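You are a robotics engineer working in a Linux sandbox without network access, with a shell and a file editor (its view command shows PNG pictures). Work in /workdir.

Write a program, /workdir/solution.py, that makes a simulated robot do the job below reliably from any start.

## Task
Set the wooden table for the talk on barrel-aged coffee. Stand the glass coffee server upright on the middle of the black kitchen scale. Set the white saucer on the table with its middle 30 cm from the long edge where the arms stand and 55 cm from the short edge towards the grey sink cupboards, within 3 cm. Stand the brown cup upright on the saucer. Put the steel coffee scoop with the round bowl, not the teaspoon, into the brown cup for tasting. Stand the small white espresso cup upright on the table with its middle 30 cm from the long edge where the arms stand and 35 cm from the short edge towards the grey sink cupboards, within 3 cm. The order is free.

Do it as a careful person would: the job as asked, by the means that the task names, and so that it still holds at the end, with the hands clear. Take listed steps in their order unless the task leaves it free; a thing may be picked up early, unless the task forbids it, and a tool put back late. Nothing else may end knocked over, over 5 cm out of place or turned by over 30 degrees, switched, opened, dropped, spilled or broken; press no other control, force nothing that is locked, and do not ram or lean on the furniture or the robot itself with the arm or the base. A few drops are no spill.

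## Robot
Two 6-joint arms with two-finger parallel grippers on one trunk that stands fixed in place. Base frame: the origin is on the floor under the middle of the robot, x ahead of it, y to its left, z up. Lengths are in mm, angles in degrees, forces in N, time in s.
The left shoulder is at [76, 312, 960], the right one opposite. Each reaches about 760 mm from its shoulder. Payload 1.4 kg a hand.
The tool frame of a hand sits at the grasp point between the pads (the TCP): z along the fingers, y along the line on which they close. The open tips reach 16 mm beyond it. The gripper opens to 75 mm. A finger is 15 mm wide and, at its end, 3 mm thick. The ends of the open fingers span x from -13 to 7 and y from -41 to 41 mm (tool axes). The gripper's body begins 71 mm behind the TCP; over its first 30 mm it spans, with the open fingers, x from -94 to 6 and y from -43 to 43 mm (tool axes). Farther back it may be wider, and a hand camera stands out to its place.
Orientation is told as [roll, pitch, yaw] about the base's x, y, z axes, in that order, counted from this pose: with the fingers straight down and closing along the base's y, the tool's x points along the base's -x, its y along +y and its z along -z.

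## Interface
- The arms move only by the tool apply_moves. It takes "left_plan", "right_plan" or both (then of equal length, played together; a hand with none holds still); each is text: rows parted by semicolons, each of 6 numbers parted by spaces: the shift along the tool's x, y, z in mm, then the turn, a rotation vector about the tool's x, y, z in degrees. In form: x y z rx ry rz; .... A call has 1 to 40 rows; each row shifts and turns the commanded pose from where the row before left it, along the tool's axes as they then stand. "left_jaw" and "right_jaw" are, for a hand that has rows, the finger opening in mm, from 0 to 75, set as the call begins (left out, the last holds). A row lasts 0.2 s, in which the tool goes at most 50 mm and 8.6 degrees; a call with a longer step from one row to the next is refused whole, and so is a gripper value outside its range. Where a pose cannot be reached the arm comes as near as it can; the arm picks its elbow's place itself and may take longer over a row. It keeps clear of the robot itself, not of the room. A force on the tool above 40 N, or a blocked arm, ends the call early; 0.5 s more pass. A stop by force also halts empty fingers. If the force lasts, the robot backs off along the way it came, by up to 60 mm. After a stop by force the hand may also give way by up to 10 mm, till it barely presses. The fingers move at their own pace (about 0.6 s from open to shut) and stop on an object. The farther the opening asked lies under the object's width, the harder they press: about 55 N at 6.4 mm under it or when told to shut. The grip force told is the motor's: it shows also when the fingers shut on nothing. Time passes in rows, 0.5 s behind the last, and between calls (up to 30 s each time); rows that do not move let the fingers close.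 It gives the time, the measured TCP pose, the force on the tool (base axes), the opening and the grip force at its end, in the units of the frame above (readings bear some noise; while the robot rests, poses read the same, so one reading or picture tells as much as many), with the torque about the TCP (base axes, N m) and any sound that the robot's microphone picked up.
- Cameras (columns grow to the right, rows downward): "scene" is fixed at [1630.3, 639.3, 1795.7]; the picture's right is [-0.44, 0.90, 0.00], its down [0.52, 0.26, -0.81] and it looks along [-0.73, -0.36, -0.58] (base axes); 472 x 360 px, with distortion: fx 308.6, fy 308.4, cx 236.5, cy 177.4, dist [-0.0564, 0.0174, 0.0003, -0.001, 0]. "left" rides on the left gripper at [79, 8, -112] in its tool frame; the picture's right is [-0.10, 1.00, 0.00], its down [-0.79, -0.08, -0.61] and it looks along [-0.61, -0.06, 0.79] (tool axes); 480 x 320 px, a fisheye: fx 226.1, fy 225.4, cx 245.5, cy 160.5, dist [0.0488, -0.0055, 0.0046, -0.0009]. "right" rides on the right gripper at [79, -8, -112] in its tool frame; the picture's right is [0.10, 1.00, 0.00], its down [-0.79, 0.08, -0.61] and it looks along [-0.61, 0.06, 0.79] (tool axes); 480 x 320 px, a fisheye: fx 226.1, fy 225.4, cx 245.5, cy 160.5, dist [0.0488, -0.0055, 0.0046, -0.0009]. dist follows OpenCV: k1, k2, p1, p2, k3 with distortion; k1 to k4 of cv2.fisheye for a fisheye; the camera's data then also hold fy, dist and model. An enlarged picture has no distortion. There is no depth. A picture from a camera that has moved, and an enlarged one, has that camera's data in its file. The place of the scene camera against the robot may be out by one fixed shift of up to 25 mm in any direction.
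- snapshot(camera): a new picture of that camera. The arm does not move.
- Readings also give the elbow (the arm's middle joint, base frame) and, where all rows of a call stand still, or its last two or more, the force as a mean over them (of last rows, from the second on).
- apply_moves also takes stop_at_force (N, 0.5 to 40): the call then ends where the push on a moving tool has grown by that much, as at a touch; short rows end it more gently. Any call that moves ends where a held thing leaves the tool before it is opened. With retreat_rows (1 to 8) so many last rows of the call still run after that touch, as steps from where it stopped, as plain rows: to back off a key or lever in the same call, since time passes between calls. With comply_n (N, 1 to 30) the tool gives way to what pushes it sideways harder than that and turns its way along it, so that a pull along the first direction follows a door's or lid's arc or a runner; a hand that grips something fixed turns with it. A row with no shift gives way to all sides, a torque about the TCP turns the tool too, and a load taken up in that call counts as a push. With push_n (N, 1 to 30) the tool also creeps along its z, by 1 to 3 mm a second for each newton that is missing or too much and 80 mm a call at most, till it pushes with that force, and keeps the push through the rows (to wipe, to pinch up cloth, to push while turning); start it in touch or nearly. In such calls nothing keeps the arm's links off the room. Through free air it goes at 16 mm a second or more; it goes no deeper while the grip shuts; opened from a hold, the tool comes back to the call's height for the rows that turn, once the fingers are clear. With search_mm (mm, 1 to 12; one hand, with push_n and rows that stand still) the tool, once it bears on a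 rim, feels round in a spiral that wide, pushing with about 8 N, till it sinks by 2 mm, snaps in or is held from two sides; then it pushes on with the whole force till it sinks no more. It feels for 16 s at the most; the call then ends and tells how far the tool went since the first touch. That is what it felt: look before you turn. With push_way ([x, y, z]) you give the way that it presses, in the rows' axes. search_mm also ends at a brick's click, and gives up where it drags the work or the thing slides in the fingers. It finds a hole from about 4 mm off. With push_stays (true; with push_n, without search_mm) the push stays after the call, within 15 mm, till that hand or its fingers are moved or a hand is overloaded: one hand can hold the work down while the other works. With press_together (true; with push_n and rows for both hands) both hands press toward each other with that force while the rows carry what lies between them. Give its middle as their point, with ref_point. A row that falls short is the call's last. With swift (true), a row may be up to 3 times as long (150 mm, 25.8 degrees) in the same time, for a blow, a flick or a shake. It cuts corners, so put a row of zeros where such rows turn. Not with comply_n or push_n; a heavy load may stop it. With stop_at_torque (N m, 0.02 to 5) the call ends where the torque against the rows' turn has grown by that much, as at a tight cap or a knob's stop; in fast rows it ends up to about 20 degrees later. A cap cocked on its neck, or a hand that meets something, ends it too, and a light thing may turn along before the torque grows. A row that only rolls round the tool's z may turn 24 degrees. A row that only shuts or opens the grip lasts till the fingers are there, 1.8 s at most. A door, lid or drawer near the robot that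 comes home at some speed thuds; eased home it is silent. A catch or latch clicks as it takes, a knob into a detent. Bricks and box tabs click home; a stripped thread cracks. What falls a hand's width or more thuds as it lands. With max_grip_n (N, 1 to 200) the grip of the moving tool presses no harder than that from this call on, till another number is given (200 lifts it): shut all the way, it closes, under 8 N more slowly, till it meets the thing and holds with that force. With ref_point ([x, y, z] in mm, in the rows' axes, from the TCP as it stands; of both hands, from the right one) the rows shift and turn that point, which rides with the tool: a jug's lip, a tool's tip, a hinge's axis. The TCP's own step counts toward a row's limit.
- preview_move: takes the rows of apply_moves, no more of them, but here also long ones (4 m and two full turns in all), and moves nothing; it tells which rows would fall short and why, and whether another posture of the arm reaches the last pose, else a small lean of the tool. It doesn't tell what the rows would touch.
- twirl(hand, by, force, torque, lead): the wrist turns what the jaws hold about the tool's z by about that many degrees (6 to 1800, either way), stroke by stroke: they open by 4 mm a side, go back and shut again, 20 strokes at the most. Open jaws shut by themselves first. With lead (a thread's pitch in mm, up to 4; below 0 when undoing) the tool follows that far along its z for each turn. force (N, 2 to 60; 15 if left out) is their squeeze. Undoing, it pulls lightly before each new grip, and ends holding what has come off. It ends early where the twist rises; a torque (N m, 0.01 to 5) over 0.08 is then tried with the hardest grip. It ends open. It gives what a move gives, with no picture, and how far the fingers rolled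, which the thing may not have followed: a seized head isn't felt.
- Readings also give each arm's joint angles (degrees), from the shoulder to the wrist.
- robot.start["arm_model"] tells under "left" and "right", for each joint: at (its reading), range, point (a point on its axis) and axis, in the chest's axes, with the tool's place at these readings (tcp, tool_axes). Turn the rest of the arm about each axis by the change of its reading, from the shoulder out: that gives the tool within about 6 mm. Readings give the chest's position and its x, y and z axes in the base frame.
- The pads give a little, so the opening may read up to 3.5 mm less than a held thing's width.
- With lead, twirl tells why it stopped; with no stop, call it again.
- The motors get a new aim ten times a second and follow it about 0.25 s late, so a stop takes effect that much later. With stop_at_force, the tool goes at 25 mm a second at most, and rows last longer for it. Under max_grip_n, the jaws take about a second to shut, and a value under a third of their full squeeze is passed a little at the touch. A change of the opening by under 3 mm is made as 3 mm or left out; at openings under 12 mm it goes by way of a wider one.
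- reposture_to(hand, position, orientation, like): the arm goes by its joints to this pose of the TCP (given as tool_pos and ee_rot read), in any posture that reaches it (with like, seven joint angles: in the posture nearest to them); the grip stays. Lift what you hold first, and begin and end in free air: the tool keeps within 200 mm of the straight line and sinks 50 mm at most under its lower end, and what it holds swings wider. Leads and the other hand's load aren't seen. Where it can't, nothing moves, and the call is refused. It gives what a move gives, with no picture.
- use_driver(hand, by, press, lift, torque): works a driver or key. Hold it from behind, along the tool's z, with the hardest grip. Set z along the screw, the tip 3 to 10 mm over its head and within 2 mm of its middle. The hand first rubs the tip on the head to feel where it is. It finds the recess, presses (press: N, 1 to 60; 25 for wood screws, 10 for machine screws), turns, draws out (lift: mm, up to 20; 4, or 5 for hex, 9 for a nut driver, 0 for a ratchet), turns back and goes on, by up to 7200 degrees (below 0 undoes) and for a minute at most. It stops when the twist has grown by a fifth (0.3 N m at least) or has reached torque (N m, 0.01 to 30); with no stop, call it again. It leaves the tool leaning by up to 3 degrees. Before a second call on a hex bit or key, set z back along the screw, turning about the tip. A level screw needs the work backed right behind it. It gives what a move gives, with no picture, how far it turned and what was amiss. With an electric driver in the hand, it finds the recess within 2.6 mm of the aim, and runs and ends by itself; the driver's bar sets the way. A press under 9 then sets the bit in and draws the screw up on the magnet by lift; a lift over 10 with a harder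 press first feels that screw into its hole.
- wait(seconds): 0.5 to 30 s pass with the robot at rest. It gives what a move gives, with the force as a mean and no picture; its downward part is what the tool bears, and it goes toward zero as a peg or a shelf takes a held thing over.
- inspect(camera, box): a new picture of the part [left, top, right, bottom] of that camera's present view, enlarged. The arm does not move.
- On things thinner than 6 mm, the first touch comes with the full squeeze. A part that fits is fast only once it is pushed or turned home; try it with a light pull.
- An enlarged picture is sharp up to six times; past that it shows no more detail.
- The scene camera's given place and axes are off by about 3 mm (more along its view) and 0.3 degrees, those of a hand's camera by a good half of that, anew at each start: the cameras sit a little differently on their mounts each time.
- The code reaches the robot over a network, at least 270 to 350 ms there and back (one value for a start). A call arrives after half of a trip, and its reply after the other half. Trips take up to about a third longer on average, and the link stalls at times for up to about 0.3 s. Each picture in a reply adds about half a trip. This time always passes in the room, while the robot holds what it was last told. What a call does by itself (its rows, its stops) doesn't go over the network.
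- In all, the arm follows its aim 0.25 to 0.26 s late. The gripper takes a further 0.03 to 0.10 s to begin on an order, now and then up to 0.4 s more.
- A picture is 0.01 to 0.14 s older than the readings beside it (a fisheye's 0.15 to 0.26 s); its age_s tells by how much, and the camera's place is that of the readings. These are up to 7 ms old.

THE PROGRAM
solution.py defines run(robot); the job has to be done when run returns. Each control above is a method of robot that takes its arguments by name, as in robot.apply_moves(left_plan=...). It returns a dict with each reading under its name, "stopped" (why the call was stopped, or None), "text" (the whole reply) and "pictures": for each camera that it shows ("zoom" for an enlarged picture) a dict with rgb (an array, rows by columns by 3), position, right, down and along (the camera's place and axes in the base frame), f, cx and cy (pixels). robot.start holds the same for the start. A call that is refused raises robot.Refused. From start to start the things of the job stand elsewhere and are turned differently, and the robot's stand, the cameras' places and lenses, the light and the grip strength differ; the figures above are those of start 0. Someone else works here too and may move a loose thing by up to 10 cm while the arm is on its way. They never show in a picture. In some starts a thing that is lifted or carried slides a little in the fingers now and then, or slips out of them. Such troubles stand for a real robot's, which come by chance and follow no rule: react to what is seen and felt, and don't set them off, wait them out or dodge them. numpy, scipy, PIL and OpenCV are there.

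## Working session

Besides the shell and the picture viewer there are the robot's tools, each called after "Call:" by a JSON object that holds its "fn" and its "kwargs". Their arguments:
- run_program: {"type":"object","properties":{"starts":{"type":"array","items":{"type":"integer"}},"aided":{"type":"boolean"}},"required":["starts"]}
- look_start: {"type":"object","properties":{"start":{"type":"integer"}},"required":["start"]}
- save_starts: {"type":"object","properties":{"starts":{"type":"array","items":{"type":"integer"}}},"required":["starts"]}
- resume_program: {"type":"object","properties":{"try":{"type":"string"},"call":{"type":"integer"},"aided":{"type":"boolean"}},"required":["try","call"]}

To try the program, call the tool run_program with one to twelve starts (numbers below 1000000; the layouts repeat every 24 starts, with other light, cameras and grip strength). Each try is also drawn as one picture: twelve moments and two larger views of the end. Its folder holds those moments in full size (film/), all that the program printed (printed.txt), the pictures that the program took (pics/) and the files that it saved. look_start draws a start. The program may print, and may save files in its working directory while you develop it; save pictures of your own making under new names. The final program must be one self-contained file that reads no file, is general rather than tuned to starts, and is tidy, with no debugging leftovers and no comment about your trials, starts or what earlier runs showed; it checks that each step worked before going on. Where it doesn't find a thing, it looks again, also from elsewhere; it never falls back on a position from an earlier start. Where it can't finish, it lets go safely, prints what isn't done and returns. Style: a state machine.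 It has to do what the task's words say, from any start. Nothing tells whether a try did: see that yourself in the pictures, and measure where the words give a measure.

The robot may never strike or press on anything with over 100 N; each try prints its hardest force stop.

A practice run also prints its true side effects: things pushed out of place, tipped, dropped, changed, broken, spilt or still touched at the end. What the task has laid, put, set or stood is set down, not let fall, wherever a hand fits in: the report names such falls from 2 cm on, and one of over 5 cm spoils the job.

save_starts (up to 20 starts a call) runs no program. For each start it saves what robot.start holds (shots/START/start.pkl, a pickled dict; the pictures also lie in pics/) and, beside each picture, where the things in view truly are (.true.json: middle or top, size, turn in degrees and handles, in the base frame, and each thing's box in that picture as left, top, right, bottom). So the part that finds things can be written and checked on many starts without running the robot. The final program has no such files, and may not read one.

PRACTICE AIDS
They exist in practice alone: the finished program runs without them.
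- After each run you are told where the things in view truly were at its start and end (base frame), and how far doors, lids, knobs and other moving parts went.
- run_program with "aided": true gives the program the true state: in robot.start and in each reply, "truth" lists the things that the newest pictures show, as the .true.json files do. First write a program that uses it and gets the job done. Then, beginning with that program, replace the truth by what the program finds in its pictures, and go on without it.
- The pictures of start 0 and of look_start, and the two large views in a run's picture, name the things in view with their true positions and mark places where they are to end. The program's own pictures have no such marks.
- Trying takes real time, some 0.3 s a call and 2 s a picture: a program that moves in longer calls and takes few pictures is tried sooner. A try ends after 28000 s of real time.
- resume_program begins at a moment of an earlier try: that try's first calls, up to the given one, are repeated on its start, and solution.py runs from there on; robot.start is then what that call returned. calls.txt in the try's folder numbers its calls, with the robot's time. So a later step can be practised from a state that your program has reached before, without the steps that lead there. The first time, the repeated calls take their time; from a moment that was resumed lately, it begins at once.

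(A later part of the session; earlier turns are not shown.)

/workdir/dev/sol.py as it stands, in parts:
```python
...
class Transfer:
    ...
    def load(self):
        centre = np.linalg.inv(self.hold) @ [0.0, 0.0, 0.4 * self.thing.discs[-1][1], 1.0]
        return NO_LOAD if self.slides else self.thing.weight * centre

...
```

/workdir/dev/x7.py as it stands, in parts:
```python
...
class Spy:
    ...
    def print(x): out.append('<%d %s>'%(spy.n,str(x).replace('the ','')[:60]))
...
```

```bash
cd /workdir; cat src/20_pics.py; cat dev/x7.py; cat dev/mk.sh; cat dev/mv.py dev/tl.py dev/nl.py
```

```text
# ---------------------------------------------------------------- pictures and the table

def camera_pose(shot):
    pose = shift(*(np.array(shot["position"]) - [0.0, 0.0, TABLE_HEIGHT]))
    pose[:3, :3] = Rotation.from_matrix(np.array([shot["right"], shot["down"], shot["along"]]).T).as_matrix()
    return pose


def blur(image, width):
    return cv2.GaussianBlur(image, (0, 0), width)


def band_pass(image, mask, fine, coarse):
    """Detail between two blur widths, from the masked pixels alone."""
    weight = mask.astype(np.float32)
    low = [blur(image * weight, width) / (blur(weight, width) + 1e-4) for width in (fine, coarse)]
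    return (low[0] - low[1]) * weight


def shrink(mask, pixels):
    return cv2.erode(mask.astype(np.uint8), np.ones((2 * pixels + 1,) * 2), borderValue=0) > 0


class Picture:
    """A picture with its camera's pose, split into the channels that the searches use."""

    def __init__(self, shot, pose):
        self.shot, self.pose = shot, pose
        red, green, blue = np.moveaxis(blur(shot["rgb"].astype(np.float32), 0.7), -1, 0)
        warmth = (red - blue) / (red + blue + 20.0)
        warm = (warmth > 0.18) & (green > 0.55 * red) & (green < 0.97 * red) & (red > 50.0)
        usual = np.median(warmth[warm]) if warm.sum() > 500 else 0.45
        self.wood = shrink(warm & (warmth > 0.55 * usual), 2)
        self.channels = {
            "plain": 1.0 - warmth / usual,
            "light": np.log(0.3 * red + 0.7 * green + 8.0),
            "white": np.log(blue + 15.0),
        }
        self.channels["dark"] = -self.channels["light"]
        self.channels["warm"] = -self.channels["plain"]
        self.channels["cool"] = blue - red
        self.visible = np.ones(red.shape, np.float32)

    def project(self, points, pose=None):
        pose = self.pose if pose is None else pose
        x, y, z = np.moveaxis(((points - pose[:3, 3]) @ pose[:3, :3]).astype(np.float32), -1, 0)
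        shot, radius = self.shot, np.hypot(x, y) + 1e-6
        if shot.get("model") == "fisheye":
            angle = np.minimum(np.arctan2(radius, z), 1.5)
            scale = angle * np.polyval(np.r_[shot["dist"][::-1], 1.0], angle ** 2) / radius
        else:
            scale = 1.0 / np.maximum(z, 1.0)
            if "dist" in shot:
                scale = scale * np.polyval(np.r_[shot["dist"][1::-1], 1.0], np.minimum(radius * scale, 1.5) ** 2)
        return np.stack([shot["cx"] + shot["f"] * x * scale,
                         shot["cy"] + shot.get("fy", shot["f"]) * y * scale], -1).astype(np.float32)

    @staticmethod
    def sample(image, pixels):
        """Values of the image at an (n, m, 2) array of pixels, zero outside it."""
        return cv2.remap(image.astype(np.float32, copy=False), pixels, None, cv2.INTER_LINEAR)

    def range_of(self, points):
        return norm(points - self.pose[:3, 3])

    def shows(self, point, radius):
        """Whether some of a ball may lie within the picture."""
        pixel, margin = self.project(point), radius * self.shot["f"] / self.range_of(point)
        return bool((pixel > -margin).all() and (pixel < margin + np.array(self.visible.shape[::-1])).all())

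    def without(self, bodies):
        """This picture with the outlines of convex bodies, given as (points, margin), left out of all searches."""
        picture = copy.copy(self)
        picture.visible = self.visible.copy()
        for points, margin in bodies:
            points = points[(points - self.pose[:3, 3]) @ self.pose[:3, 2] > 0.0]
            if len(points):
                hull = cv2.convexHull(np.clip(self.project(points), -4000, 4000).astype(np.int32))
                width = 5.0 + 2.0 * margin * self.shot["f"] / self.range_of(points.mean(0))
                cv2.fillConvexPoly(picture.visible, hull, 0.0)
                cv2.polylines(picture.visible, [hull], True, 0.0, int(min(width, 1000.0)))
        return picture


class Table:
    """The table top: where its edges are, and a map of its grain as the scene camera sees it."""

    CELL = 2.0

    def __init__(self, overview):
        self.camera = overview.pose
        self.corner = self.rough_corner(overview)
        self.fit_edges([overview])

    @staticmethod
    def rough_corner(picture):
        """The corner with the least x and y, as the best fit of the top's outline to the wood."""
        cell, origin, border = 10.0, np.array([0.0, -1400.0]), 5
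        x, y = np.meshgrid(np.arange(0.0, 1800.0, cell), np.arange(0.0, 2800.0, cell), indexing="ij")
        pixels = picture.project(np.stack([x + origin[0], y + origin[1], 0 * x], -1))
        votes = picture.sample(2.0 * picture.wood - 1.0, pixels)
        outline = np.pad(np.ones((TABLE_SIZE / cell).astype(int), np.float32), border, constant_values=-1.0)
        fit = cv2.matchTemplate(votes, outline, cv2.TM_CCORR)
        return origin + (np.array(np.unravel_index(fit.argmax(), fit.shape)) + border) * cell

    def outline(self):
        """Points of the table's outline as the scene camera sees it, and their outward directions."""
        points, normals = [], []
        for axis, far in itertools.product((0, 1), (0, 1)):
            normal = np.eye(3)[axis] * (2 * far - 1)
            edge = np.zeros((60, 3))
            edge[:, axis] = self.corner[axis] + far * TABLE_SIZE[axis]
            edge[:, 1 - axis] = self.corner[1 - axis] + np.linspace(0.06, 0.94, 60) * TABLE_SIZE[1 - axis]
            edge[:, 2] = -TABLE_THICKNESS if (self.camera[:3, 3] - edge[0]) @ normal > 0 else 0.0
            points.append(edge)
            normals.append(np.tile(normal, (60, 1)))
        return np.concatenate(points), np.concatenate(normals)

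    def edge_misses(self, picture, points, normals, reach):
        """How far outside the points the wood ends in this picture, and where that is plain to see."""
        offsets = np.arange(-reach - 8.0, reach + 8.1, 0.5)
        pixels = picture.project(points[:, None] + offsets[:, None] * normals[:, None], self.camera)
        plain, cool = (picture.sample(picture.channels[name], pixels) for name in ("plain", "cool"))
        rough = cv2.blur(np.gradient(plain, axis=1), (9, 1))[:, 16:-16].argmax(1) + 16
        window = np.arange(len(points))[:, None], rough[:, None] + np.arange(-16, 17)
        plain, rise = plain[window], np.gradient(cool, axis=1)[window].clip(0.0) ** 2 + 1e-9
        good = (picture.sample(picture.visible, pixels).min(1) > 0.99) & (plain[:, 0] < 0.45)
        return (rise * offsets[window[1]]).sum(1) / rise.sum(1), good & (plain[:, -1] - plain[:, 0] > 0.3)

    def fit_edges(self, pictures):
        """Correct the scene camera's height and axes, and the table's place, by the table's outline."""
        given = camera_pose(pictures[0].shot)
        sureness = np.diag(1.0 / np.array([200.0, 200.0, 5.0, 0.07, 0.07, 0.2]) ** 2)
        for reach in (40.0, 25.0, 12.0, 8.0):
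            points, normals = self.outline()
            ray = points - self.camera[:3, 3]
            slope = normals - np.outer((normals * ray).sum(1) / ray[:, 2], [0.0, 0.0, 1.0])
            slope = np.tile(np.hstack([slope, np.radians(np.cross(ray, slope))]), (len(pictures), 1))
            miss, good = np.hstack([self.edge_misses(picture, points, normals, reach) for picture in pictures])
            weight = good * np.repeat([min(1.0, picture.shot["f"] / 1000.0) for picture in pictures], len(points))
            change = np.zeros(6)
            for width in (20.0, 10.0, 5.0, 3.0, 2.0, 2.0):
                trusted = slope.T * weight / (1.0 + ((miss + slope @ change) / width) ** 2) ** 2
                change = -np.linalg.solve(trusted @ slope + sureness,
                                          trusted @ miss + sureness @ difference(given, self.camera))
            self.corner = self.corner - change[:2]
            self.camera = nudge(self.camera, np.r_[0.0, 0.0, change[2:]])
        for picture in pictures:
            picture.pose = self.camera

    def point(self, from_long_edge, from_short_edge):
        """Measured from the edge where the arms stand and the edge at their right, by the sink."""
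        return self.corner + [from_long_edge, from_short_edge]

    def margin(self, points):
        """How far points lie inside the table's edges."""
        inside = points[..., :2] - self.corner
        return np.minimum(inside, TABLE_SIZE - inside).min(-1)

    def start_map(self):
        x, y = np.meshgrid(*[np.arange(6.0, size - 5.0, self.CELL) for size in TABLE_SIZE], indexing="ij")
        self.cells = np.stack([x + self.corner[0], y + self.corner[1], 0 * x], -1)
        self.grain = np.zeros(x.shape, np.float32)
        self.mapped = np.zeros(x.shape, np.float32)

    @staticmethod
    def from_above(picture, cells, pose=None):
        """Brightness of the table at these cells, and where the picture shows bare wood."""
        pixels = picture.project(cells, pose)
        return picture.sample(picture.channels["light"], pixels), picture.sample(picture.wood, pixels) > 0.99

    def add_to_map(self, picture):
        light, bare = self.from_above(picture, self.cells)
        self.mapped += bare
        self.grain += (band_pass(light, bare, 0.3, 12.0) - self.grain) * bare / np.maximum(self.mapped, 1.0)

    def locate(self, picture):
        """True pose of a hand camera and its covariance, by the grain; None if unsure."""
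        eye = picture.pose[:3, 3]
        near = norm(self.cells[..., :2] - eye[:2]) < np.clip(2.3 * eye[2], 240.0, 450.0)
        if near.sum() < 2000:
            return None
        window = np.ix_(near.any(1), near.any(0))
        cells, grain, near = self.cells[window], self.grain[window], near[window]
        usable = near & (self.mapped[window] > 0)
        fits = [self.align(picture, pose, cells, grain, usable)
                for pose in self.guesses(picture, cells, grain, usable)]
        match, pose, information = max(fits, key=lambda fit: fit[0])
        if match < 0.6:
            return None
        spread = np.linalg.inv(information + 1e-6 * np.eye(6))
        return (pose, spread) if np.diag(spread)[:3].max() < 2.0 ** 2 else None

    def guesses(self, picture, cells, grain, usable):
        """The camera poses near the expected one whose view correlates best with the map."""
        turns, pad = (-6.0, -3.0, 0.0, 3.0, 6.0), 12
        known = np.pad(np.clip(band_pass(grain, usable, 2.0, 10.0)[::2, ::2], -0.06, 0.06), pad)
        found = []
        for spin in itertools.product(turns, repeat=3):
            light, bare = self.from_above(picture, cells[::2, ::2], nudge(picture.pose, (0.0, 0.0, 0.0) + spin))
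            seen = np.clip(band_pass(light, bare, 1.0, 5.0), -0.06, 0.06)
            energy = cv2.matchTemplate(known ** 2, bare.astype(np.float32), cv2.TM_CCORR).clip(0.0) + 0.01
            match = cv2.matchTemplate(known, seen, cv2.TM_CCORR) / np.sqrt(energy * ((seen ** 2).sum() + 0.01))
            offset = (np.array(np.unravel_index(match.argmax(), match.shape)) - pad) * 2 * self.CELL
            found.append((match.max(), np.r_[offset, 0.0, spin]))
        found.sort(key=lambda guess: -guess[0])
        return [nudge(picture.pose, change) for _, change in found[:3]]

    def align(self, picture, pose, cells, grain, usable):
        """Gauss-Newton fit of the camera pose to the map: correlation, pose, information matrix."""
        sureness = np.diag(1.0 / np.array([15.0, 15.0, 10.0, 4.0, 4.0, 4.0]) ** 2)
        for fine, coarse in [(3.0, 12.0)] * 4 + [(1.2, 8.0)] * 8:
            light, bare = self.from_above(picture, cells, pose)
            inner = shrink(bare & usable, 2)
            if inner.sum() < 1000:
                return 0.0, pose, None
            seen, known = (band_pass(image, bare & usable, fine, coarse) for image in (light, grain))
            seen *= np.median(abs(known[inner])) / (np.median(abs(seen[inner])) + 1e-6)
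            along_x, along_y = (slope[inner] for slope in np.gradient((seen + known) / 2, self.CELL))
            seen, known, ray = seen[inner], known[inner], cells[inner] - pose[:3, 3]
            slope = np.stack([along_x, along_y, -(along_x * ray[:, 0] + along_y * ray[:, 1]) / ray[:, 2]], -1)
            slope = np.hstack([slope, np.radians(np.cross(ray, slope))])
            noise = 1.5 * np.median(abs(seen - known)) + 1e-4
            weight = 1.0 / (1.0 + ((seen - known) / (2 * noise)) ** 2) / (25.0 * (noise * fine) ** 2)
            information = (slope.T * weight) @ slope
            pull = (slope.T * weight) @ (seen - known) + sureness @ difference(pose, picture.pose)
            pose = nudge(pose, 1.3 * np.linalg.solve(information + sureness, pull))
        match = (weight * seen) @ known / np.sqrt((weight * seen) @ seen * ((weight * known) @ known) + 1e-9)
        return match, pose, information




import pickle, time
LOG=[]
from builtins import print
class Spy:
    def __init__(s,r): s.r=r;s.start=r.start;s.Refused=r.Refused;s.n=0;s.truth={};s.note(r.start);s.state=''
    def note(s,rep):
        for t in rep.get('truth') or []: s.truth[t['name']]=t
    def __getattr__(s,name):
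        def call(**k):
            rep=getattr(s.r,name)(**k);s.n+=1;s.note(rep);j=s.job;T=j.transfer
            e=dict(kind='pic' if name in('snapshot','inspect') else 'move',call=name,n=s.n,state=s.state,thing=T and T.thing.name,truth=dict(s.truth),clock=rep.get('clock'),
                arms={a.hand:dict(joints=a.joints,aim=a.aim,bias=a.bias,error=a.error,gap=a.gap,mount=a.mount,tool=a.pose()) for a in j.rig.arms},hand=T and T.arm.hand,holding=T and T.gap is not None,plan=T and dict(hold=T.hold,goal=T.goal,grip=T.grip),
                poses={t.name:t.pose for t in j.scene.things},rests={t.name:t.rests_on and t.rests_on.name for t in j.scene.things},table=j.rig.table and (j.rig.table.corner,j.rig.table.camera),cpu=time.process_time())
            if e['kind']=='pic':
                cam=list(rep['pictures'])[0];e['cam']=cam;e['shot']={k:v for k,v in rep['pictures'][cam].items() if k!='rgb'};e['tag']=s.state+' '+(e['thing'] or '')
            else: e['text']=rep['text'];e['stopped']=rep['stopped']
            LOG.append(e);return rep
        return call
def run(robot):
    global print
    spy=Spy(robot);job=spy.job=Job(spy);out=[];say=print
    def print(x): out.append('<%d %s>'%(spy.n,str(x).replace('the ','')[:60]))
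    def wrapped(name):
        f=getattr(job,name)
        def g():
            spy.state=name;r=f();T=job.transfer
            if name=='choose' and T: out.append('%s%s/%s%d'%(T.thing.name[:3],'' if (T.goal[2,3]>3 if T.thing.belongs_on else norm(T.goal[:3,3]-job.goal_point(T.thing))<1) else '*',T.arm.hand[0],T.grip))
            if name=='look_around': out.append('LOOK%s'%[len(a.sightings) for a in job.rig.arms])
            return r
        return g
    for st in State:
        if st is not State.DONE: setattr(job,st.value,wrapped(st.value))
    t0=time.process_time()
    try: job.run()
    finally:
        LOG.append(dict(LOG[-1],kind='end',state='end',poses={t.name:t.pose for t in job.scene.things}))
        pickle.dump(LOG,open('log.pkl','wb'));say(' '.join(out)[:420],'cpu %.0f'%(time.process_time()-t0));print=say
cd /workdir; bash dev/build.sh; cat src/*.py dev/x7.py > solution.py; python3 -c "import solution"
from nl import *
import re
L=pickle.load(open(f'/workdir/runs/{sys.argv[1]}/log.pkl','rb'));a,b=int(sys.argv[2]),int(sys.argv[3])
for e,f in zip(L,L[1:]):
    if e['kind']=='move' and a<=e['n']<=b:
        h=e['hand'] or 'left';d=e['arms'][h];F=re.search(h+r'_wrist_force: (.*)',e['text']).group(1);T=tp(e,e['thing']) if e['thing'] else None
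        print(e['n'],e['state'][:5],e['call'][:3],'q',f['arms'][h]['joints'],'dq',f['arms'][h]['joints']-d['aim'],'b',d['bias'],'g',f['arms'][h]['gap'],F,'' if T is None else T[:3,3].round(),[l[-150:] for l in e['text'].split('\n') if 'stopped' in l or 'reach' in l])
from show import *
KEY={'saucer':('saucer',0,0),'brown cup':('coffee cup',-13,180),'espresso cup':('espresso cup',-10,180),'server':('coffee server',-11.2,180),'scoop':('coffee scoop',-53.5,0),'scale':('kitchen scale pan',-18,90)}
def tp(e,name):
    n,off,dy=KEY[name];t=e['truth'].get(n)
    if t is None or e['table'] is None: return None
    c=t.get('centre',t.get('top'));tc=np.array(e['truth']['tasting table']['top'][:2])-[500,600]
    return shift(*(np.array(c[:2])-tc+e['table'][0]),c[2]-900)@turn('z',t['yaw']+dy)@shift(off)
if __name__=='__main__':
    L=pickle.load(open(f'/workdir/runs/{sys.argv[1]}/log.pkl','rb'));last=None;prev={}
    for k,e in enumerate(L):
        key=(e['state'],e['thing']);s=''
        for name in KEY:
            T=tp(e,name);P=e['poses'][name]
            if T is None: continue
            d=None if P is None else np.r_[T[:2,3]-P[:2,3],wrap(heading(T[:2,0])-heading(P[:2,0])) if name!='saucer' else 0]
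            txt=f"{name[:3]}({T[0,3]:.0f},{T[1,3]:.0f},{T[2,3]:.0f}|{heading(T[:2,0]):.0f})"+('None' if d is None else 'e[%.0f %.0f %.0f z%.0f]'%(*d,P[2,3]))
            sig=np.r_[T[:3,3],(999,999,999) if P is None else P[:3,3]]
            if name not in prev or abs(sig-prev[name]).max()>2.5: s+=' '+txt;prev[name]=sig
        if s or (key!=last and e['state'] in('approach','look_around','recover')) or e.get('stopped'): print(e['n'],'%.0f'%(e['clock'] or 0),*key,e['hand'] or '',s,(e.get('stopped') or '')[:40])
        last=key
from tl import *
from t9 import TB
def NL(run): return load(run)
def fake_arm(e,hand):
    a=Arm.__new__(Arm);d=e['arms'][hand];a.hand=hand;a.side=1. if hand=='left' else -1.
    for k in('joints','aim','bias','error','gap','mount'): setattr(a,k,d[k])
    return a
def picture(e):
    shot=dict(e['shot'],rgb=rgb(e))
    if e['cam'] in('zoom','scene'): return Picture(shot,e['table'][1] if e['table'] else camera_pose(shot)).without([b for h in HANDS for b in arm_outlines(fake_arm(e,h))])
    return Rig.hand_picture(fake_arm(e,e['cam']),shot)
def crop(p,pt,half=110,out=300,gamma=.6,im=None):
    u,v=p.project(np.array([pt]))[0];s=p.shot['f']/norm(pt-p.pose[:3,3]);r=half*s
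    im=(255*(p.shot['rgb']/255.)**gamma).astype(np.uint8) if im is None else im
    if not(0<u<im.shape[1] and 0<v<im.shape[0]): return None
    k=out/(2*r);M=np.array([[k,0,out/2-k*u],[0,k,out/2-k*v]])
    return cv2.warpAffine(im,M,(out,out),flags=cv2.INTER_CUBIC)
def groups(L):
    """runs of consecutive pictures"""
    out=[];cur=[]
    for e in L:
        if e['kind']=='pic' and (not cur or cur[-1]['state']==e['state']): cur.append(e)
        else:
            if cur: out.append(cur)
            cur=[e] if e['kind']=='pic' else []
    return [g for g in out+[cur] if g and g[0]['state'] not in('unfold','look_around')]
def true_scene(e):
    r=type('R',(),{})();r.table=TB(e['table'][0]);sc=Scene(r)
    for t in sc.things:
        T=tp(e,t.name)
        if T is None: continue
        T[2,3]-=dict(saucer=10,server=60,scoop=12,scale=18).get(t.name,29 if t.name=='brown cup' else 22)
        if abs(T[2,3])<2.5:T[2,3]=0
        t.pose=T;t.rests_on=t.belongs_on if T[2,3]>3 else None
    return sc
```

```bash
cd /workdir/dev; python3 tl.py 015_start31 | cut -c1-220 | head -120
```

```text
6 0 unfold None   sau(820,-170,10|-78)None bro(532,-302,29|175)None esp(528,-534,22|76)None ser(529,-147,60|-179)None sco(407,31,12|58)None sca(713,85,18|0)None 
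19 24 look_around None   sau(819,-162,10|-78)None bro(531,-293,29|175)None esp(528,-526,22|76)None ser(529,-139,60|-179)None sco(407,40,12|58)None sca(712,93,18|0)None 
47 114 approach espresso cup right  sau(819,-162,10|-78)e[1 -1 0 z-0] bro(531,-293,29|175)e[2 -1 -1 z-0] esp(528,-526,22|76)e[2 -1 5 z-0] ser(529,-139,60|-179)e[2 -0 -0 z-0] sco(407,40,12|58)e[1 -1 0 z-0] sca(712,93,18|0
60 129 lift espresso cup right  esp(530,-524,23|75)e[2 -2 2 z2] 
62 132 lift espresso cup right  esp(528,-524,27|73)e[-1 -3 0 z2] 
63 0 watch espresso cup right  esp(527,-523,28|73)e[1 -1 2 z7] 
65 136 carry espresso cup right  esp(580,-497,44|74)e[54 26 3 z7] 
66 0 watch espresso cup right  esp(580,-497,44|74)e[1 -2 2 z24] 
67 139 watch espresso cup right  esp(582,-494,36|74)e[3 1 2 z24] 
68 141 carry espresso cup right  esp(639,-459,35|76)e[60 36 4 z24] 
69 0 watch espresso cup right  esp(639,-459,35|76)e[1 -4 2 z15] 
71 146 carry espresso cup right  esp(691,-426,33|77)e[54 29 3 z15] 
72 0 watch espresso cup right  esp(691,-426,33|77)e[2 -3 2 z14] 
73 148 watch espresso cup right  esp(694,-425,33|77)e[5 -2 2 z14] 
75 151 set_down espresso cup right  esp(697,-425,23|77)e[8 -2 2 z14] 
77 0 set_down espresso cup right  esp(697,-425,23|77)e[5 -4 2 z0] 
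94 180 approach server left  esp(698,-424,22|77)e[3 -1 6 z-0] 
109 198 lift server left  ser(535,-150,63|175)e[8 -5 -7 z3] 
111 201 lift server left  ser(531,-148,65|172)e[4 -4 -10 z3] 
112 0 watch server left  ser(531,-148,65|172)e[-2 -8 -9 z18] 
114 203 watch server left  ser(528,-146,66|171)e[-5 -5 -10 z18] 
115 206 carry server left  ser(574,-118,71|168)e[42 22 -13 z18] 
116 207 lift server left  ser(574,-118,71|167)e[-2 -20 -18 z29] 
118 209 lift server left  ser(579,-122,71|167)e[3 -24 -18 z29] 
119 210 watch server left  ser(580,-123,71|167)e[-3 -21 -18 z28] 
120 213 carry server left  ser(536,-158,68|163)e[-47 -56 -22 z28] 
121 214 watch server left  ser(529,-157,69|163)e[-13 -17 -18 z28] 
122 215 watch server left  ser(526,-157,69|162)e[-16 -17 -19 z28] 
125 223 let_go server left  ser(523,-153,60|162)e[-4 -15 -19 z0] 
128 227 let_go server left  ser(519,-152,60|161)e[-8 -13 -20 z0] 
131 238 look_around None   
159 308 approach server left  ser(519,-152,60|161)e[2 -1 2 z0] 
175 326 lift server left  ser(522,-153,61|162)e[4 3 4 z7] 
176 328 lift server left  ser(519,-151,63|162)e[1 5 4 z7] 
177 329 lift server left  ser(517,-149,69|162)e[-1 7 4 z7] 
178 0 watch server left  ser(517,-149,69|162)e[1 3 3 z18] 
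181 335 carry server left  ser(590,-105,70|178)e[74 47 19 z18] 
182 0 watch server left  ser(590,-105,70|178)e[0 1 3 z19] 
185 340 carry server left  ser(652,-54,95|-165)e[63 52 20 z19] 
186 0 watch server left  ser(652,-54,95|-165)e[1 1 3 z43] 
188 345 carry server left  ser(696,14,95|-148)e[44 69 20 z43] 
189 0 watch server left  ser(696,14,96|-148)e[2 -2 3 z44] 
192 350 carry server left  ser(732,92,95|-132)e[38 77 19 z44] 
193 0 watch server left  ser(732,92,95|-132)e[2 -2 3 z43] 
196 356 set_down server left  ser(739,91,80|-132)e[9 -3 3 z43] 
198 0 set_down server left  ser(738,90,79|-133)e[9 -3 2 z18] 
200 364 set_down server left  ser(732,92,85|-132)e[3 -1 3 z18] 
201 366 set_down server left  ser(728,93,81|-132)e[-1 0 3 z18] 
202 367 set_down server left  ser(722,96,82|-132)e[-7 3 3 z18] stopped in row 1 (left hand): the arm wa
204 370 let_go server left  ser(719,95,78|-132)e[-10 2 3 z18] 
220 396 approach saucer right  ser(719,95,78|-132)e[2 1 3 z18] 
231 408 grasp saucer right  sau(822,-161,13|-78)e[4 -0 0 z-0] 
233 411 lift saucer right  sau(823,-161,13|-77)e[4 0 0 z5] 
236 0 watch saucer right  sau(821,-161,13|-77)e[2 1 0 z10] 
238 419 carry saucer right  sau(766,-194,15|-99)e[-53 -32 0 z10] 
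239 0 watch saucer right  sau(766,-194,15|-99)e[3 -4 0 z11] 
240 422 watch saucer right  sau(766,-191,18|-99)e[3 -1 0 z11] 
241 426 carry saucer right  sau(694,-228,36|-130)e[-69 -38 0 z11] 
242 0 watch saucer right  sau(694,-228,36|-130)e[3 -5 0 z31] 
243 428 watch saucer right  sau(695,-228,26|-130)e[4 -5 0 z31] 
245 432 set_down saucer right  sau(695,-225,13|-130)e[4 -2 0 z31] 
247 0 set_down saucer right  sau(695,-225,12|-130)e[3 -4 0 z0] 
264 463 approach brown cup right  
275 476 lift brown cup right  bro(533,-295,30|173)e[0 -5 -1 z2] 
276 478 lift brown cup right  bro(528,-293,30|175)e[-5 -2 1 z2] 
277 479 lift brown cup right  bro(526,-294,39|175)e[-7 -3 1 z2] 
278 0 watch brown cup right  bro(526,-294,39|175)e[-1 -3 -2 z13] 
280 481 watch brown cup right  bro(526,-294,42|176)e[-1 -3 -1 z13] 
281 484 carry brown cup right  bro(589,-276,71|177)e[62 15 0 z13] 
282 0 watch brown cup right  bro(589,-276,71|177)e[-1 -5 -1 z46] 
284 487 watch brown cup right  bro(589,-272,66|176)e[-1 -1 -2 z46] 
285 489 carry brown cup right  bro(652,-247,68|178)e[62 23 -0 z46] 
286 0 watch brown cup right  bro(652,-247,68|178)e[-1 -6 -1 z43] 
288 493 carry brown cup right  bro(693,-229,64|178)e[40 12 -1 z43] 
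289 0 watch brown cup right  bro(693,-229,64|179)e[0 -5 -1 z40] 
291 498 set_down brown cup right  bro(696,-228,36|178)e[3 -4 -2 z40] 
293 0 set_down brown cup right  bro(698,-227,36|178)e[5 -4 -2 z6] 
310 529 approach scoop left  sau(695,-225,10|-131)e[2 -1 0 z-0] bro(700,-228,35|178)e[2 1 -0 z6] 
320 540 grasp scoop left  sco(404,42,12|57)e[-2 3 -1 z0] 
322 543 lift scoop left  sco(404,42,12|57)e[-0 -3 -0 z-2] 
323 544 lift scoop left  sco(408,40,29|58)e[3 -6 1 z-2] 
325 0 watch scoop left  sco(407,38,29|58)e[1 -2 -0 z16] 
326 555 carry scoop left  sco(507,85,29|139)e[100 45 81 z16] 
327 562 carry scoop left  sco(531,172,28|-166)e[125 132 136 z16] 
328 0 watch scoop left  sco(531,172,28|-166)e[11 4 0 z14] 
330 570 carry scoop left  sco(507,235,25|-120)e[-13 67 46 z14] 
331 0 watch scoop left  sco(507,235,25|-120)e[6 8 0 z12] 
332 571 watch scoop left  sco(509,238,27|-120)e[8 11 0 z12] 
333 573 watch scoop left  sco(510,237,31|-120)e[9 10 0 z12] 
334 575 set_down scoop left  sco(512,237,15|-120)e[11 10 0 z12] 
336 577 let_go scoop left  sco(511,237,12|-120)e[9 8 0 z0] 
352 604 approach scoop right  sco(511,237,12|-120)e[4 4 -0 z-0] 
354 606 approach scoop right  sco(531,263,12|-120)e[24 30 -0 z-0] 
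355 608 approach scoop right  sco(573,314,12|-122)e[65 81 -2 z-0] 
361 622 look_around None   
389 690 approach scoop left  sco(573,314,12|-122)e[4 1 -1 z-0] 
401 703 grasp scoop left  sco(572,317,12|-122)e[3 4 -1 z-0] 
403 705 lift scoop left  sco(572,319,12|-122)e[6 5 -0 z-1] 
404 707 lift scoop left  sco(574,319,28|-121)e[8 4 1 z-1] 
405 708 lift scoop left  sco(576,319,33|-121)e[10 4 1 z-1] 
406 0 watch scoop left  sco(576,319,33|-121)e[5 4 0 z20] 
408 712 carry scoop left  sco(539,265,24|-121)e[-32 -50 0 z20] 
409 0 watch scoop left  sco(539,265,24|-121)e[6 7 -0 z12] 
410 714 watch scoop left  sco(535,265,29|-120)e[2 7 1 z12] 
411 716 carry scoop left  sco(505,237,27|-120)e[-28 -21 1 z12] 
412 0 watch scoop left  sco(505,237,27|-120)e[5 7 -0 z16] 
414 719 watch scoop left  sco(507,236,32|-120)e[7 6 -0 z16] 
415 721 set_down scoop left  sco(509,234,17|-120)e[9 4 -0 z16] 
417 723 let_go scoop left  sco(511,232,12|-120)e[9 3 0 z0] 
433 752 approach server left  sco(511,232,12|-120)e[3 2 -1 z0] 
447 768 lift server left  ser(721,96,80|-130)e[4 -2 2 z24] 
448 770 lift server left  ser(722,96,85|-129)e[5 -2 3 z24] 
449 772 lift server left  ser(715,95,82|-128)e[-1 -2 4 z24] stopped in row 1 (left hand): the arm wa
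452 777 lift server left  stopped in row 5 (left hand): the arm wa
454 780 set_down server left  ser(717,93,79|-127)e[0 -4 5 z24] 
456 783 let_go server left  ser(717,92,78|-127)e[8 -2 4 z0] 
462 798 look_around None   
490 871 approach server left  ser(715,91,78|-132)e[2 -1 -2 z18] 
505 888 lift server left  ser(718,89,78|-132)e[6 -2 -3 z16] 
506 890 lift server left  ser(722,83,84|-139)e[10 -8 -10 z16] 
```

```bash
cd /workdir/dev; python3 mv.py 015_start26 170 200 | cut -c1-330; cat t30.py
```

```text
170 watch app q [ -8.8  -5.2  31.2  18.7  51.9 -32.4] dq [ 0.2 -0.3 -0.1 -0.1 -0.4  0.3] b [ 0.2  0.1 -0.6 -0.3 -0.2  0.8] g 11.0 [-4.2, 1.0, -6.4] [502. 350. 101.] []
171 carry app q [ -2.4   4.1  24.9   5.1  40.6 -18.1] dq [-0.  -0.3  0.6 -0.5 -0.1  0.3] b [ 0.2  0.1 -0.6 -0.3 -0.2  0.8] g 11.0 [-5.9, 0.1, -7.4] [565. 357.  99.] []
174 carry app q [ 4.4 13.4 15.3 -0.1 27.9 -8.8] dq [-0.1 -0.5  0.7 -0.1  0.   0.1] b [ 0.2  0.1 -0.6 -0.3 -0.2  0.8] g 11.0 [-4.9, -1.7, -6.5] [620. 377.  97.] []
177 watch app q [ 4.5 13.9 14.6 -0.1 27.8 -8.8] dq [ 0.  -0.  -0.  -0.1 -0.1  0.1] b [ 0.3  0.5 -1.1 -0.2 -0.3  0.8] g 11.0 [-8.4, -1.4, -7.2] [623. 378.  99.] []
178 carry app q [14.5 21.2  5.5 -1.7 11.5 -0. ] dq [ 0.  -0.1 -0.2  0.1 -0.1  0.2] b [ 0.3  0.5 -1.1 -0.2 -0.3  0.8] g 11.0 [-10.9, -4.4, -8.2] [653. 430.  99.] []
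181 watch app q [14.5 21.4  5.5 -1.7 11.5 -0. ] dq [ 0.   0.1 -0.2  0.1 -0.1  0.2] b [ 0.3  0.5 -0.9 -0.3 -0.2  0.6] g 11.0 [-6.0, -3.1, -7.5] [653. 430.  98.] []
182 carry app q [24.4 23.2  3.3 -2.1 -1.1  5.3] dq [ 0.1  0.1 -0.  -0.1 -0.  -0.2] b [ 0.3  0.5 -0.9 -0.3 -0.2  0.6] g 11.0 [-2.6, -2.2, -6.5] [639. 491.  97.] []
184 set_d app q [24.4 24.8  6.  -7.3 -1.2  5.5] dq [ 0.1  0.  -1.5  0.6 -0.1 -0. ] b [ 0.3  0.5 -0.9 -0.3 -0.2  0.6] g 11.0 [0.6, 0.3, -3.2] [642. 493.  79.] []
185 set_d app q [24.5 24.9  6.8 -8.2 -1.4  5.5] dq [ 0.2  0.1 -0.7 -0.3 -0.3 -0. ] b [ 0.3  0.5 -0.9 -0.3 -0.2  0.6] g 11.0 [-1.1, -0.1, -0.1] [642. 493.  79.] []
187 set_d app q [24.7 24.8  6.7 -8.6 -1.7  5.4] dq [ 0.4  0.  -0.8 -0.7 -0.6 -0.1] b [ 0.3  0.5 -0.9 -0.3 -0.2  0.6] g 11.0 [1.4, 0.6, -3.4] [642. 493.  79.] []
188 set_d app q [24.5 24.8  3.8 -3.4 -1.5  5.5] dq [ 0.2  1.6  0.3 -1.2 -0.4 -0. ] b [ 0.3  0.5 -0.9 -0.3 -0.2  0.6] g 11.0 [-1.5, -0.7, -8.8] [640. 493.  81.] []
189 set_d app q [25.1 21.1  8.1 -3.7 -1.9  5.7] dq [ 0.2  2.1 -1.2  0.2 -0.2 -0.1] b [ 0.3  0.5 -0.9 -0.3 -0.2  0.6] g 11.0 [11.2, 4.3, -4.9] [623. 489.  83.] []
190 set_d app q [25.  19.4  8.7 -3.9 -1.8  6. ] dq [ 0.1  0.4 -0.6 -0.  -0.1  0.2] b [ 0.1 -1.1  0.  -0.4 -0.1  0.7] g 11.0 [7.5, 3.0, -6.7] [621. 489.  96.] []
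191 set_d app q [25.  19.7 12.8 -7.6 -1.5  6.1] dq [ 0.1 -1.1 -0.5  2.1  0.2  0.3] b [ 0.1 -1.1  0.  -0.4 -0.1  0.7] g 11.0 [-0.9, 0.4, -1.1] [616. 487.  79.] ['stopped in row 7 (left hand): the arm was blocked; the commanded pose is now the measured one']
192 set_d rep q [25.1 19.7 12.8 -7.6 -1.5  6.1] dq [0.1 0.  0.  0.  0.  0. ] b [0. 0. 0. 0. 0. 0.] g 11.0 [1.6, 0.5, -0.5] [616. 487.  79.] []
193 let_g app q [25.  19.7 12.8 -7.7 -1.3  6. ] dq [ 0.   0.   0.  -0.1  0.2 -0.1] b [0. 0. 0. 0. 0. 0.] g 25.9 [0.7, -0.6, 0.3] [615. 487.  78.] []
194 let_g app q [25.  19.7 12.8 -7.7 -1.3  6. ] dq [ 0.   0.   0.  -0.1  0.2 -0.1] b [0. 0. 0. 0. 0. 0.] g 25.9 [0.0, 0.2, -0.3] [615. 487.  78.] []
195 let_g app q [25.  19.7 12.8 -7.6 -1.3  6. ] dq [ 0.   0.3  0.6 -0.9  0.2 -0.1] b [0. 0. 0. 0. 0. 0.] g 25.9 [-2.8, -0.9, -2.6] [615. 487.  78.] []
196 let_g app q [24.9  9.9 20.4 -5.5 -1.3  6. ] dq [ 0.   0.8 -0.3 -0.6  0.1 -0. ] b [0. 0. 0. 0. 0. 0.] g 25.9 [3.6, 2.7, 0.8] [615. 487.  78.] []
197 back_ app q [24.9  2.8 20.6 -5.  -1.2  6.1] dq [ 0.   0.7 -0.1 -0.1  0.2  0.1] b [0. 0. 0. 0. 0. 0.] g 25.9 [2.8, 1.4, -1.5] [615. 487.  78.] []
198 park app q [ 74.5 -29.8  29.9  50.3   0.3  -0.4] dq [-0.5  0.2 -0.1  0.3  0.3 -0.4] b [0. 0. 0. 0. 0. 0.] g 25.9 [2.3, 0.9, 2.3]  []
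from nl import *
run=sys.argv[1];a,b=int(sys.argv[2]),int(sys.argv[3]);name=sys.argv[4]
L=NL(run);ims=[]
for e in L:
    if e['kind']=='pic' and a<=e['n']<=b:
        p=picture(e);T=tp(e,name)
        if e['cam']!='zoom':
            im=(255*(p.shot['rgb']/255.)**.55).astype(np.uint8);im=cv2.resize(im[:,80:400],(400,400),interpolation=cv2.INTER_CUBIC)
        else:
            u,v=p.project(T[None,:3,3])[0];H,W=p.visible.shape
            if not(30<u<W-30 and 30<v<H-30): continue
            im=crop(p,T[:3,3],130,400,.5)
        cv2.putText(im,f"{e['n']} {e['state']}",(3,14),0,.5,(0,255,0),1);ims.append(im)
sheet(ims,3)
```

```bash
cd /workdir/dev; python3 mv.py 015_start31 190 206 | cut -c1-330; python3 mv.py 015_start31 440 456 | cut -c1-330; python3 - <<'E'
import pickle
L=pickle.load(open('/workdir/runs/015_start31/log.pkl','rb'))
for e in L:
    if e['n'] in (202,449) and e['kind']=='move': print(e['text'])
E
grep -n "^20[0-2]\b" /workdir/runs/015_start31/calls.txt | cut -c1-600; head -3 /workdir/runs/015_start31/calls.txt | cut -c1-300
```

```text
191 watch app q [-23.4  48.4 -36.7  11.8 -25.1  -0.4] dq [-0.1 -0.4  0.5 -0.3  0.2 -0.1] b [ 0.2  0.3 -0.3 -0.4  0.2 -0.3] g 11.2 [-9.7, 3.2, -8.1] [697.  14.  97.] []
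192 carry app q [-19.3  50.8 -40.3  11.4 -13.8  -5.5] dq [ 0.2  0.3 -0.6  0.2 -0.1  0.1] b [ 0.2  0.3 -0.3 -0.4  0.2 -0.3] g 11.2 [-10.8, 3.6, -7.1] [732.  92.  95.] []
194 watch app q [-19.5  50.7 -40.3  11.4 -13.6  -5.6] dq [-0.   0.2 -0.6  0.2  0.1 -0. ] b [ 0.   0.   0.1 -0.5  0.4 -0.4] g 11.2 [9.4, -2.3, -2.0] [733.  92.  95.] []
195 watch app q [-19.4  50.7 -40.1  11.2 -13.6  -5.6] dq [ 0.1  0.2 -0.4 -0.   0.1 -0. ] b [ 0.1 -0.1  0.6 -0.7  0.3 -0.4] g 11.2 [10.6, -4.1, -1.4] [732.  92.  94.] []
196 set_d app q [-19.4  50.8 -34.6   3.1 -13.5  -5.4] dq [ 0.1  0.2 -1.  -1.9  0.2  0.2] b [ 0.1 -0.1  0.6 -0.7  0.3 -0.4] g 11.2 [11.5, -3.5, -2.3] [739.  91.  80.] []
197 set_d app q [-19.5  50.6 -33.6   2.9 -13.4  -4.8] dq [-0.  -0.   0.  -2.1  0.3  0.8] b [ 0.1 -0.1  0.6 -0.7  0.3 -0.4] g 11.2 [-0.5, -0.2, -0.2] [738.  90.  79.] []
199 set_d app q [-19.5  50.4 -33.6   2.5 -13.3  -4.6] dq [-0.  -0.2  0.  -2.5  0.4  1. ] b [ 0.1 -0.1  0.6 -0.7  0.3 -0.4] g 11.0 [8.6, -3.6, -3.2] [738.  90.  80.] []
200 set_d app q [-19.6  50.4 -37.5   9.1 -13.2  -5.2] dq [-0.1 -0.1  2.  -1.9  0.5  0.4] b [ 0.1 -0.1  0.6 -0.7  0.3 -0.4] g 11.0 [-5.6, 2.2, -8.0] [732.  92.  85.] []
201 set_d app q [-19.5  49.2 -34.7   7.5 -13.3  -5.3] dq [-0.1  1.7 -0.5 -1.1  0.4  0.2] b [ 0.1 -0.1  0.6 -0.7  0.3 -0.4] g 11.0 [10.7, -3.7, -3.6] [728.  93.  81.] []
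202 set_d app q [-19.5  48.2 -33.5   9.  -13.4  -5.3] dq [-0.1  0.7  0.7  0.4  0.3  0.2] b [ 0.2 -1.5  1.   0.2 -0.  -0.6] g 11.0 [-1.8, 0.2, 0.5] [722.  96.  82.] ['stopped in row 1 (left hand): the arm was blocked; the commanded pose is now the measured one']
203 set_d rep q [-19.6  48.2 -33.5   9.1 -13.4  -5.2] dq [-0.1  0.   0.   0.1  0.   0.1] b [0. 0. 0. 0. 0. 0.] g 11.0 [-2.9, 1.5, -0.7] [722.  95.  82.] []
204 let_g app q [-19.6  48.2 -33.5   9.1 -13.5  -5.2] dq [-0.1  0.   0.   0.1 -0.1  0.1] b [0. 0. 0. 0. 0. 0.] g 26.1 [-3.5, 1.2, -1.3] [719.  95.  78.] []
205 let_g app q [-19.6  48.2 -33.5   9.1 -13.5  -5.2] dq [-0.1  0.   0.   0.1 -0.1  0.1] b [0. 0. 0. 0. 0. 0.] g 26.1 [-4.0, 0.9, -0.6] [719.  95.  78.] []
206 let_g app q [-19.5  48.2 -34.2   9.8 -13.5  -5.2] dq [ 0.   0.   0.2 -0.1 -0.1  0.1] b [0. 0. 0. 0. 0. 0.] g 26.1 [-8.1, 1.5, -2.4] [719.  95.  78.] []
440 grasp app q [-22.8  34.  -10.1  -1.2  -0.4 -10.9] dq [ 0.   0.3 -0.1  0.1  0.2 -0.2] b [-0.  -1.   0.7 -0.1  0.  -0. ] g 26.1 [6.6, -2.0, -1.9] [719.  95.  78.] []
441 grasp app q [-22.9  43.7 -24.3   1.9  -0.3 -10.9] dq [-0.  -2.   1.8 -0.8  0.3 -0.2] b [-0.  -1.   0.7 -0.1  0.  -0. ] g 26.1 [-7.0, 2.5, -0.9] [719.  95.  78.] []
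442 grasp app q [-22.9  45.7 -26.    2.8  -0.6 -10.8] dq [-0.   0.   0.1  0.1 -0.  -0.1] b [ 0.   0.6 -0.7  0.6 -0.2  0.1] g 26.1 [-7.5, 2.6, -0.7] [719.  95.  78.] []
445 grasp app q [-22.9  45.7 -26.4   2.1   0.1  -9.8] dq [-0.   0.  -0.3 -0.6  0.7  0.9] b [ 0.   0.6 -0.7  0.6 -0.2  0.1] g 11.4 [-5.6, 2.1, -0.5] [720.  96.  80.] []
446 grasp app q [-22.9  45.7 -26.4   2.1   0.1  -9.7] dq [-0.   0.  -0.3 -0.6  0.7  1. ] b [ 0.   0.6 -0.7  0.6 -0.2  0.1] g 11.2 [-5.0, 1.7, -0.7] [720.  96.  80.] []
447 lift app q [-22.8  45.6 -26.4   1.6   0.1  -9.4] dq [ 0.1 -0.1 -0.3 -1.1  0.7  1.3] b [ 0.   0.6 -0.7  0.6 -0.2  0.1] g 11.2 [-10.4, 3.4, -7.1] [721.  96.  80.] []
448 lift app q [-23.1  47.6 -33.8   9.1   0.9 -11. ] dq [ 0.3  0.3  0.8 -0.5 -0.7  0.6] b [ 0.   0.6 -0.7  0.6 -0.2  0.1] g 11.2 [-6.7, 2.9, -8.5] [722.  96.  85.] []
449 lift app q [-23.3  48.2 -35.2  12.4   0.9 -11.5] dq [ 0.1  0.9 -0.6  2.8 -0.7  0.1] b [-0.3  0.4 -1.3  1.   0.4 -0.4] g 11.4 [0.2, 0.7, -0.7] [715.  95.  82.] ['stopped in row 1 (left hand): the arm was blocked; the commanded pose is now the measured one']
450 lift rep q [-23.2  48.2 -35.1  12.4   0.9 -11.5] dq [0.1 0.  0.1 0.  0.  0. ] b [0. 0. 0. 0. 0. 0.] g 11.4 [5.0, -2.3, 1.2] [715.  95.  82.] []
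451 lift app q [-23.2  48.  -35.3  12.2   1.  -11.3] dq [ 0.1 -0.2 -0.1 -0.2  0.1  0.2] b [0. 0. 0. 0. 0. 0.] g 11.4 [7.6, -3.7, -3.9] [715.  95.  82.] []
452 lift app q [-23.3  48.2 -34.8  11.9   0.8 -11.5] dq [ 0.1  0.9 -0.2  2.3 -0.8  0.1] b [0. 0. 0. 0. 0. 0.] g 11.4 [-1.7, -0.2, 0.0] [715.  94.  81.] ['stopped in row 5 (left hand): the arm was blocked; the commanded pose is now the measured one']
453 lift rep q [-23.4  48.2 -34.9  12.    0.8 -11.3] dq [-0.1  0.  -0.1  0.1  0.   0.2] b [0. 0. 0. 0. 0. 0.] g 11.4 [-6.2, 2.4, -2.0] [716.  94.  81.] []
454 set_d app q [-23.7  45.4 -23.3  -3.2   1.8  -9.7] dq [-0.3 -0.8 -1.2 -1.5  1.   1.6] b [0. 0. 0. 0. 0. 0.] g 11.2 [5.0, -3.2, 4.7] [717.  93.  79.] []
455 set_d app q [-23.7  45.4 -23.3  -3.2   1.8  -9.7] dq [-0.3 -0.8 -1.2 -1.5  1.   1.6] b [0. 0. 0. 0. 0. 0.] g 11.2 [4.7, -2.9, 4.1] [717.  93.  79.] []
456 let_g app q [-23.7  45.5 -23.   -2.9   1.4 -10.6] dq [-0.3 -0.7 -0.9 -1.2  0.6  0.7] b [0. 0. 0. 0. 0. 0.] g 26.1 [0.2, -0.5, 2.4] [717.  92.  78.] []
clock: 367.4
left_tool_pos: [673.8, 37.2, 997.3]
left_ee_rot: [-24.4, -64.5, -7.5]
left_wrist_force: [-1.8, 0.2, 0.5]
left_wrist_torque: [-0.01, -0.22, 0.04]
left_finger_gap: 11.0
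left_grip_force: 52.5
left_joint angles: [19.5, 48.2, 0.0, 56.5, 9.0, 76.6, 5.3]
left_elbow: [264.0, 228.0, 1136.2]
right_tool_pos: [125.1, -543.9, 1035.3]
right_ee_rot: [-0.1, -39.6, -74.9]
right_wrist_force: [1.0, -0.2, 0.1]
right_wrist_torque: [0.02, 0.0, -0.02]
right_finger_gap: 75.0
right_grip_force: 0.0
right_joint angles: [-75.0, -30.0, 0.0, 120.0, 50.4, 90.1, -0.1]
right_elbow: [30.9, -191.9, 1189.0]
left joints allow a turn about the tool's z of: [120.0, -110.0]
chest position: [-0.1, 0.1, 959.9]
chest axes: [[1.0, 0.0, 0.0], [0.0, 1.0, 0.0], [0.0, 0.0, 1.0]]
stops so far: 1
stopped in row 1 (left hand): the arm was blocked; the commanded pose is now the measured one
clock: 771.8
left_tool_pos: [670.6, 30.6, 997.2]
left_ee_rot: [-22.1, -62.4, 2.3]
left_wrist_force: [0.2, 0.7, -0.7]
left_wrist_torque: [0.09, 0.0, -0.02]
left_finger_gap: 11.4
left_grip_force: 52.5
left_joint angles: [23.3, 48.2, 0.0, 54.8, 12.4, 90.9, 11.5]
left_elbow: [258.9, 214.1, 1135.9]
right_tool_pos: [125.6, -543.6, 1034.1]
right_ee_rot: [-0.2, -39.2, -74.9]
right_wrist_force: [-0.1, -0.4, -0.1]
right_wrist_torque: [-0.03, 0.02, -0.03]
right_finger_gap: 74.6
right_grip_force: 0.0
right_joint angles: [-74.7, -29.7, 0.0, 120.0, 50.5, 90.3, 0.1]
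right_elbow: [31.1, -193.0, 1189.0]
left joints allow a turn about the tool's z of: [130.0, -100.0]
chest position: [-0.1, 0.1, 959.9]
chest axes: [[1.0, 0.0, 0.0], [0.0, 1.0, 0.0], [0.0, 0.0, 1.0]]
stops so far: 2
stopped in row 1 (left hand): the arm was blocked; the commanded pose is now the measured one
200:200 364.1 s apply_moves
201:201 365.7 s apply_moves
202:202 367.4 s apply_moves
1 1.8 s apply_moves
2 5.7 s apply_moves
3 7.6 s apply_moves
```

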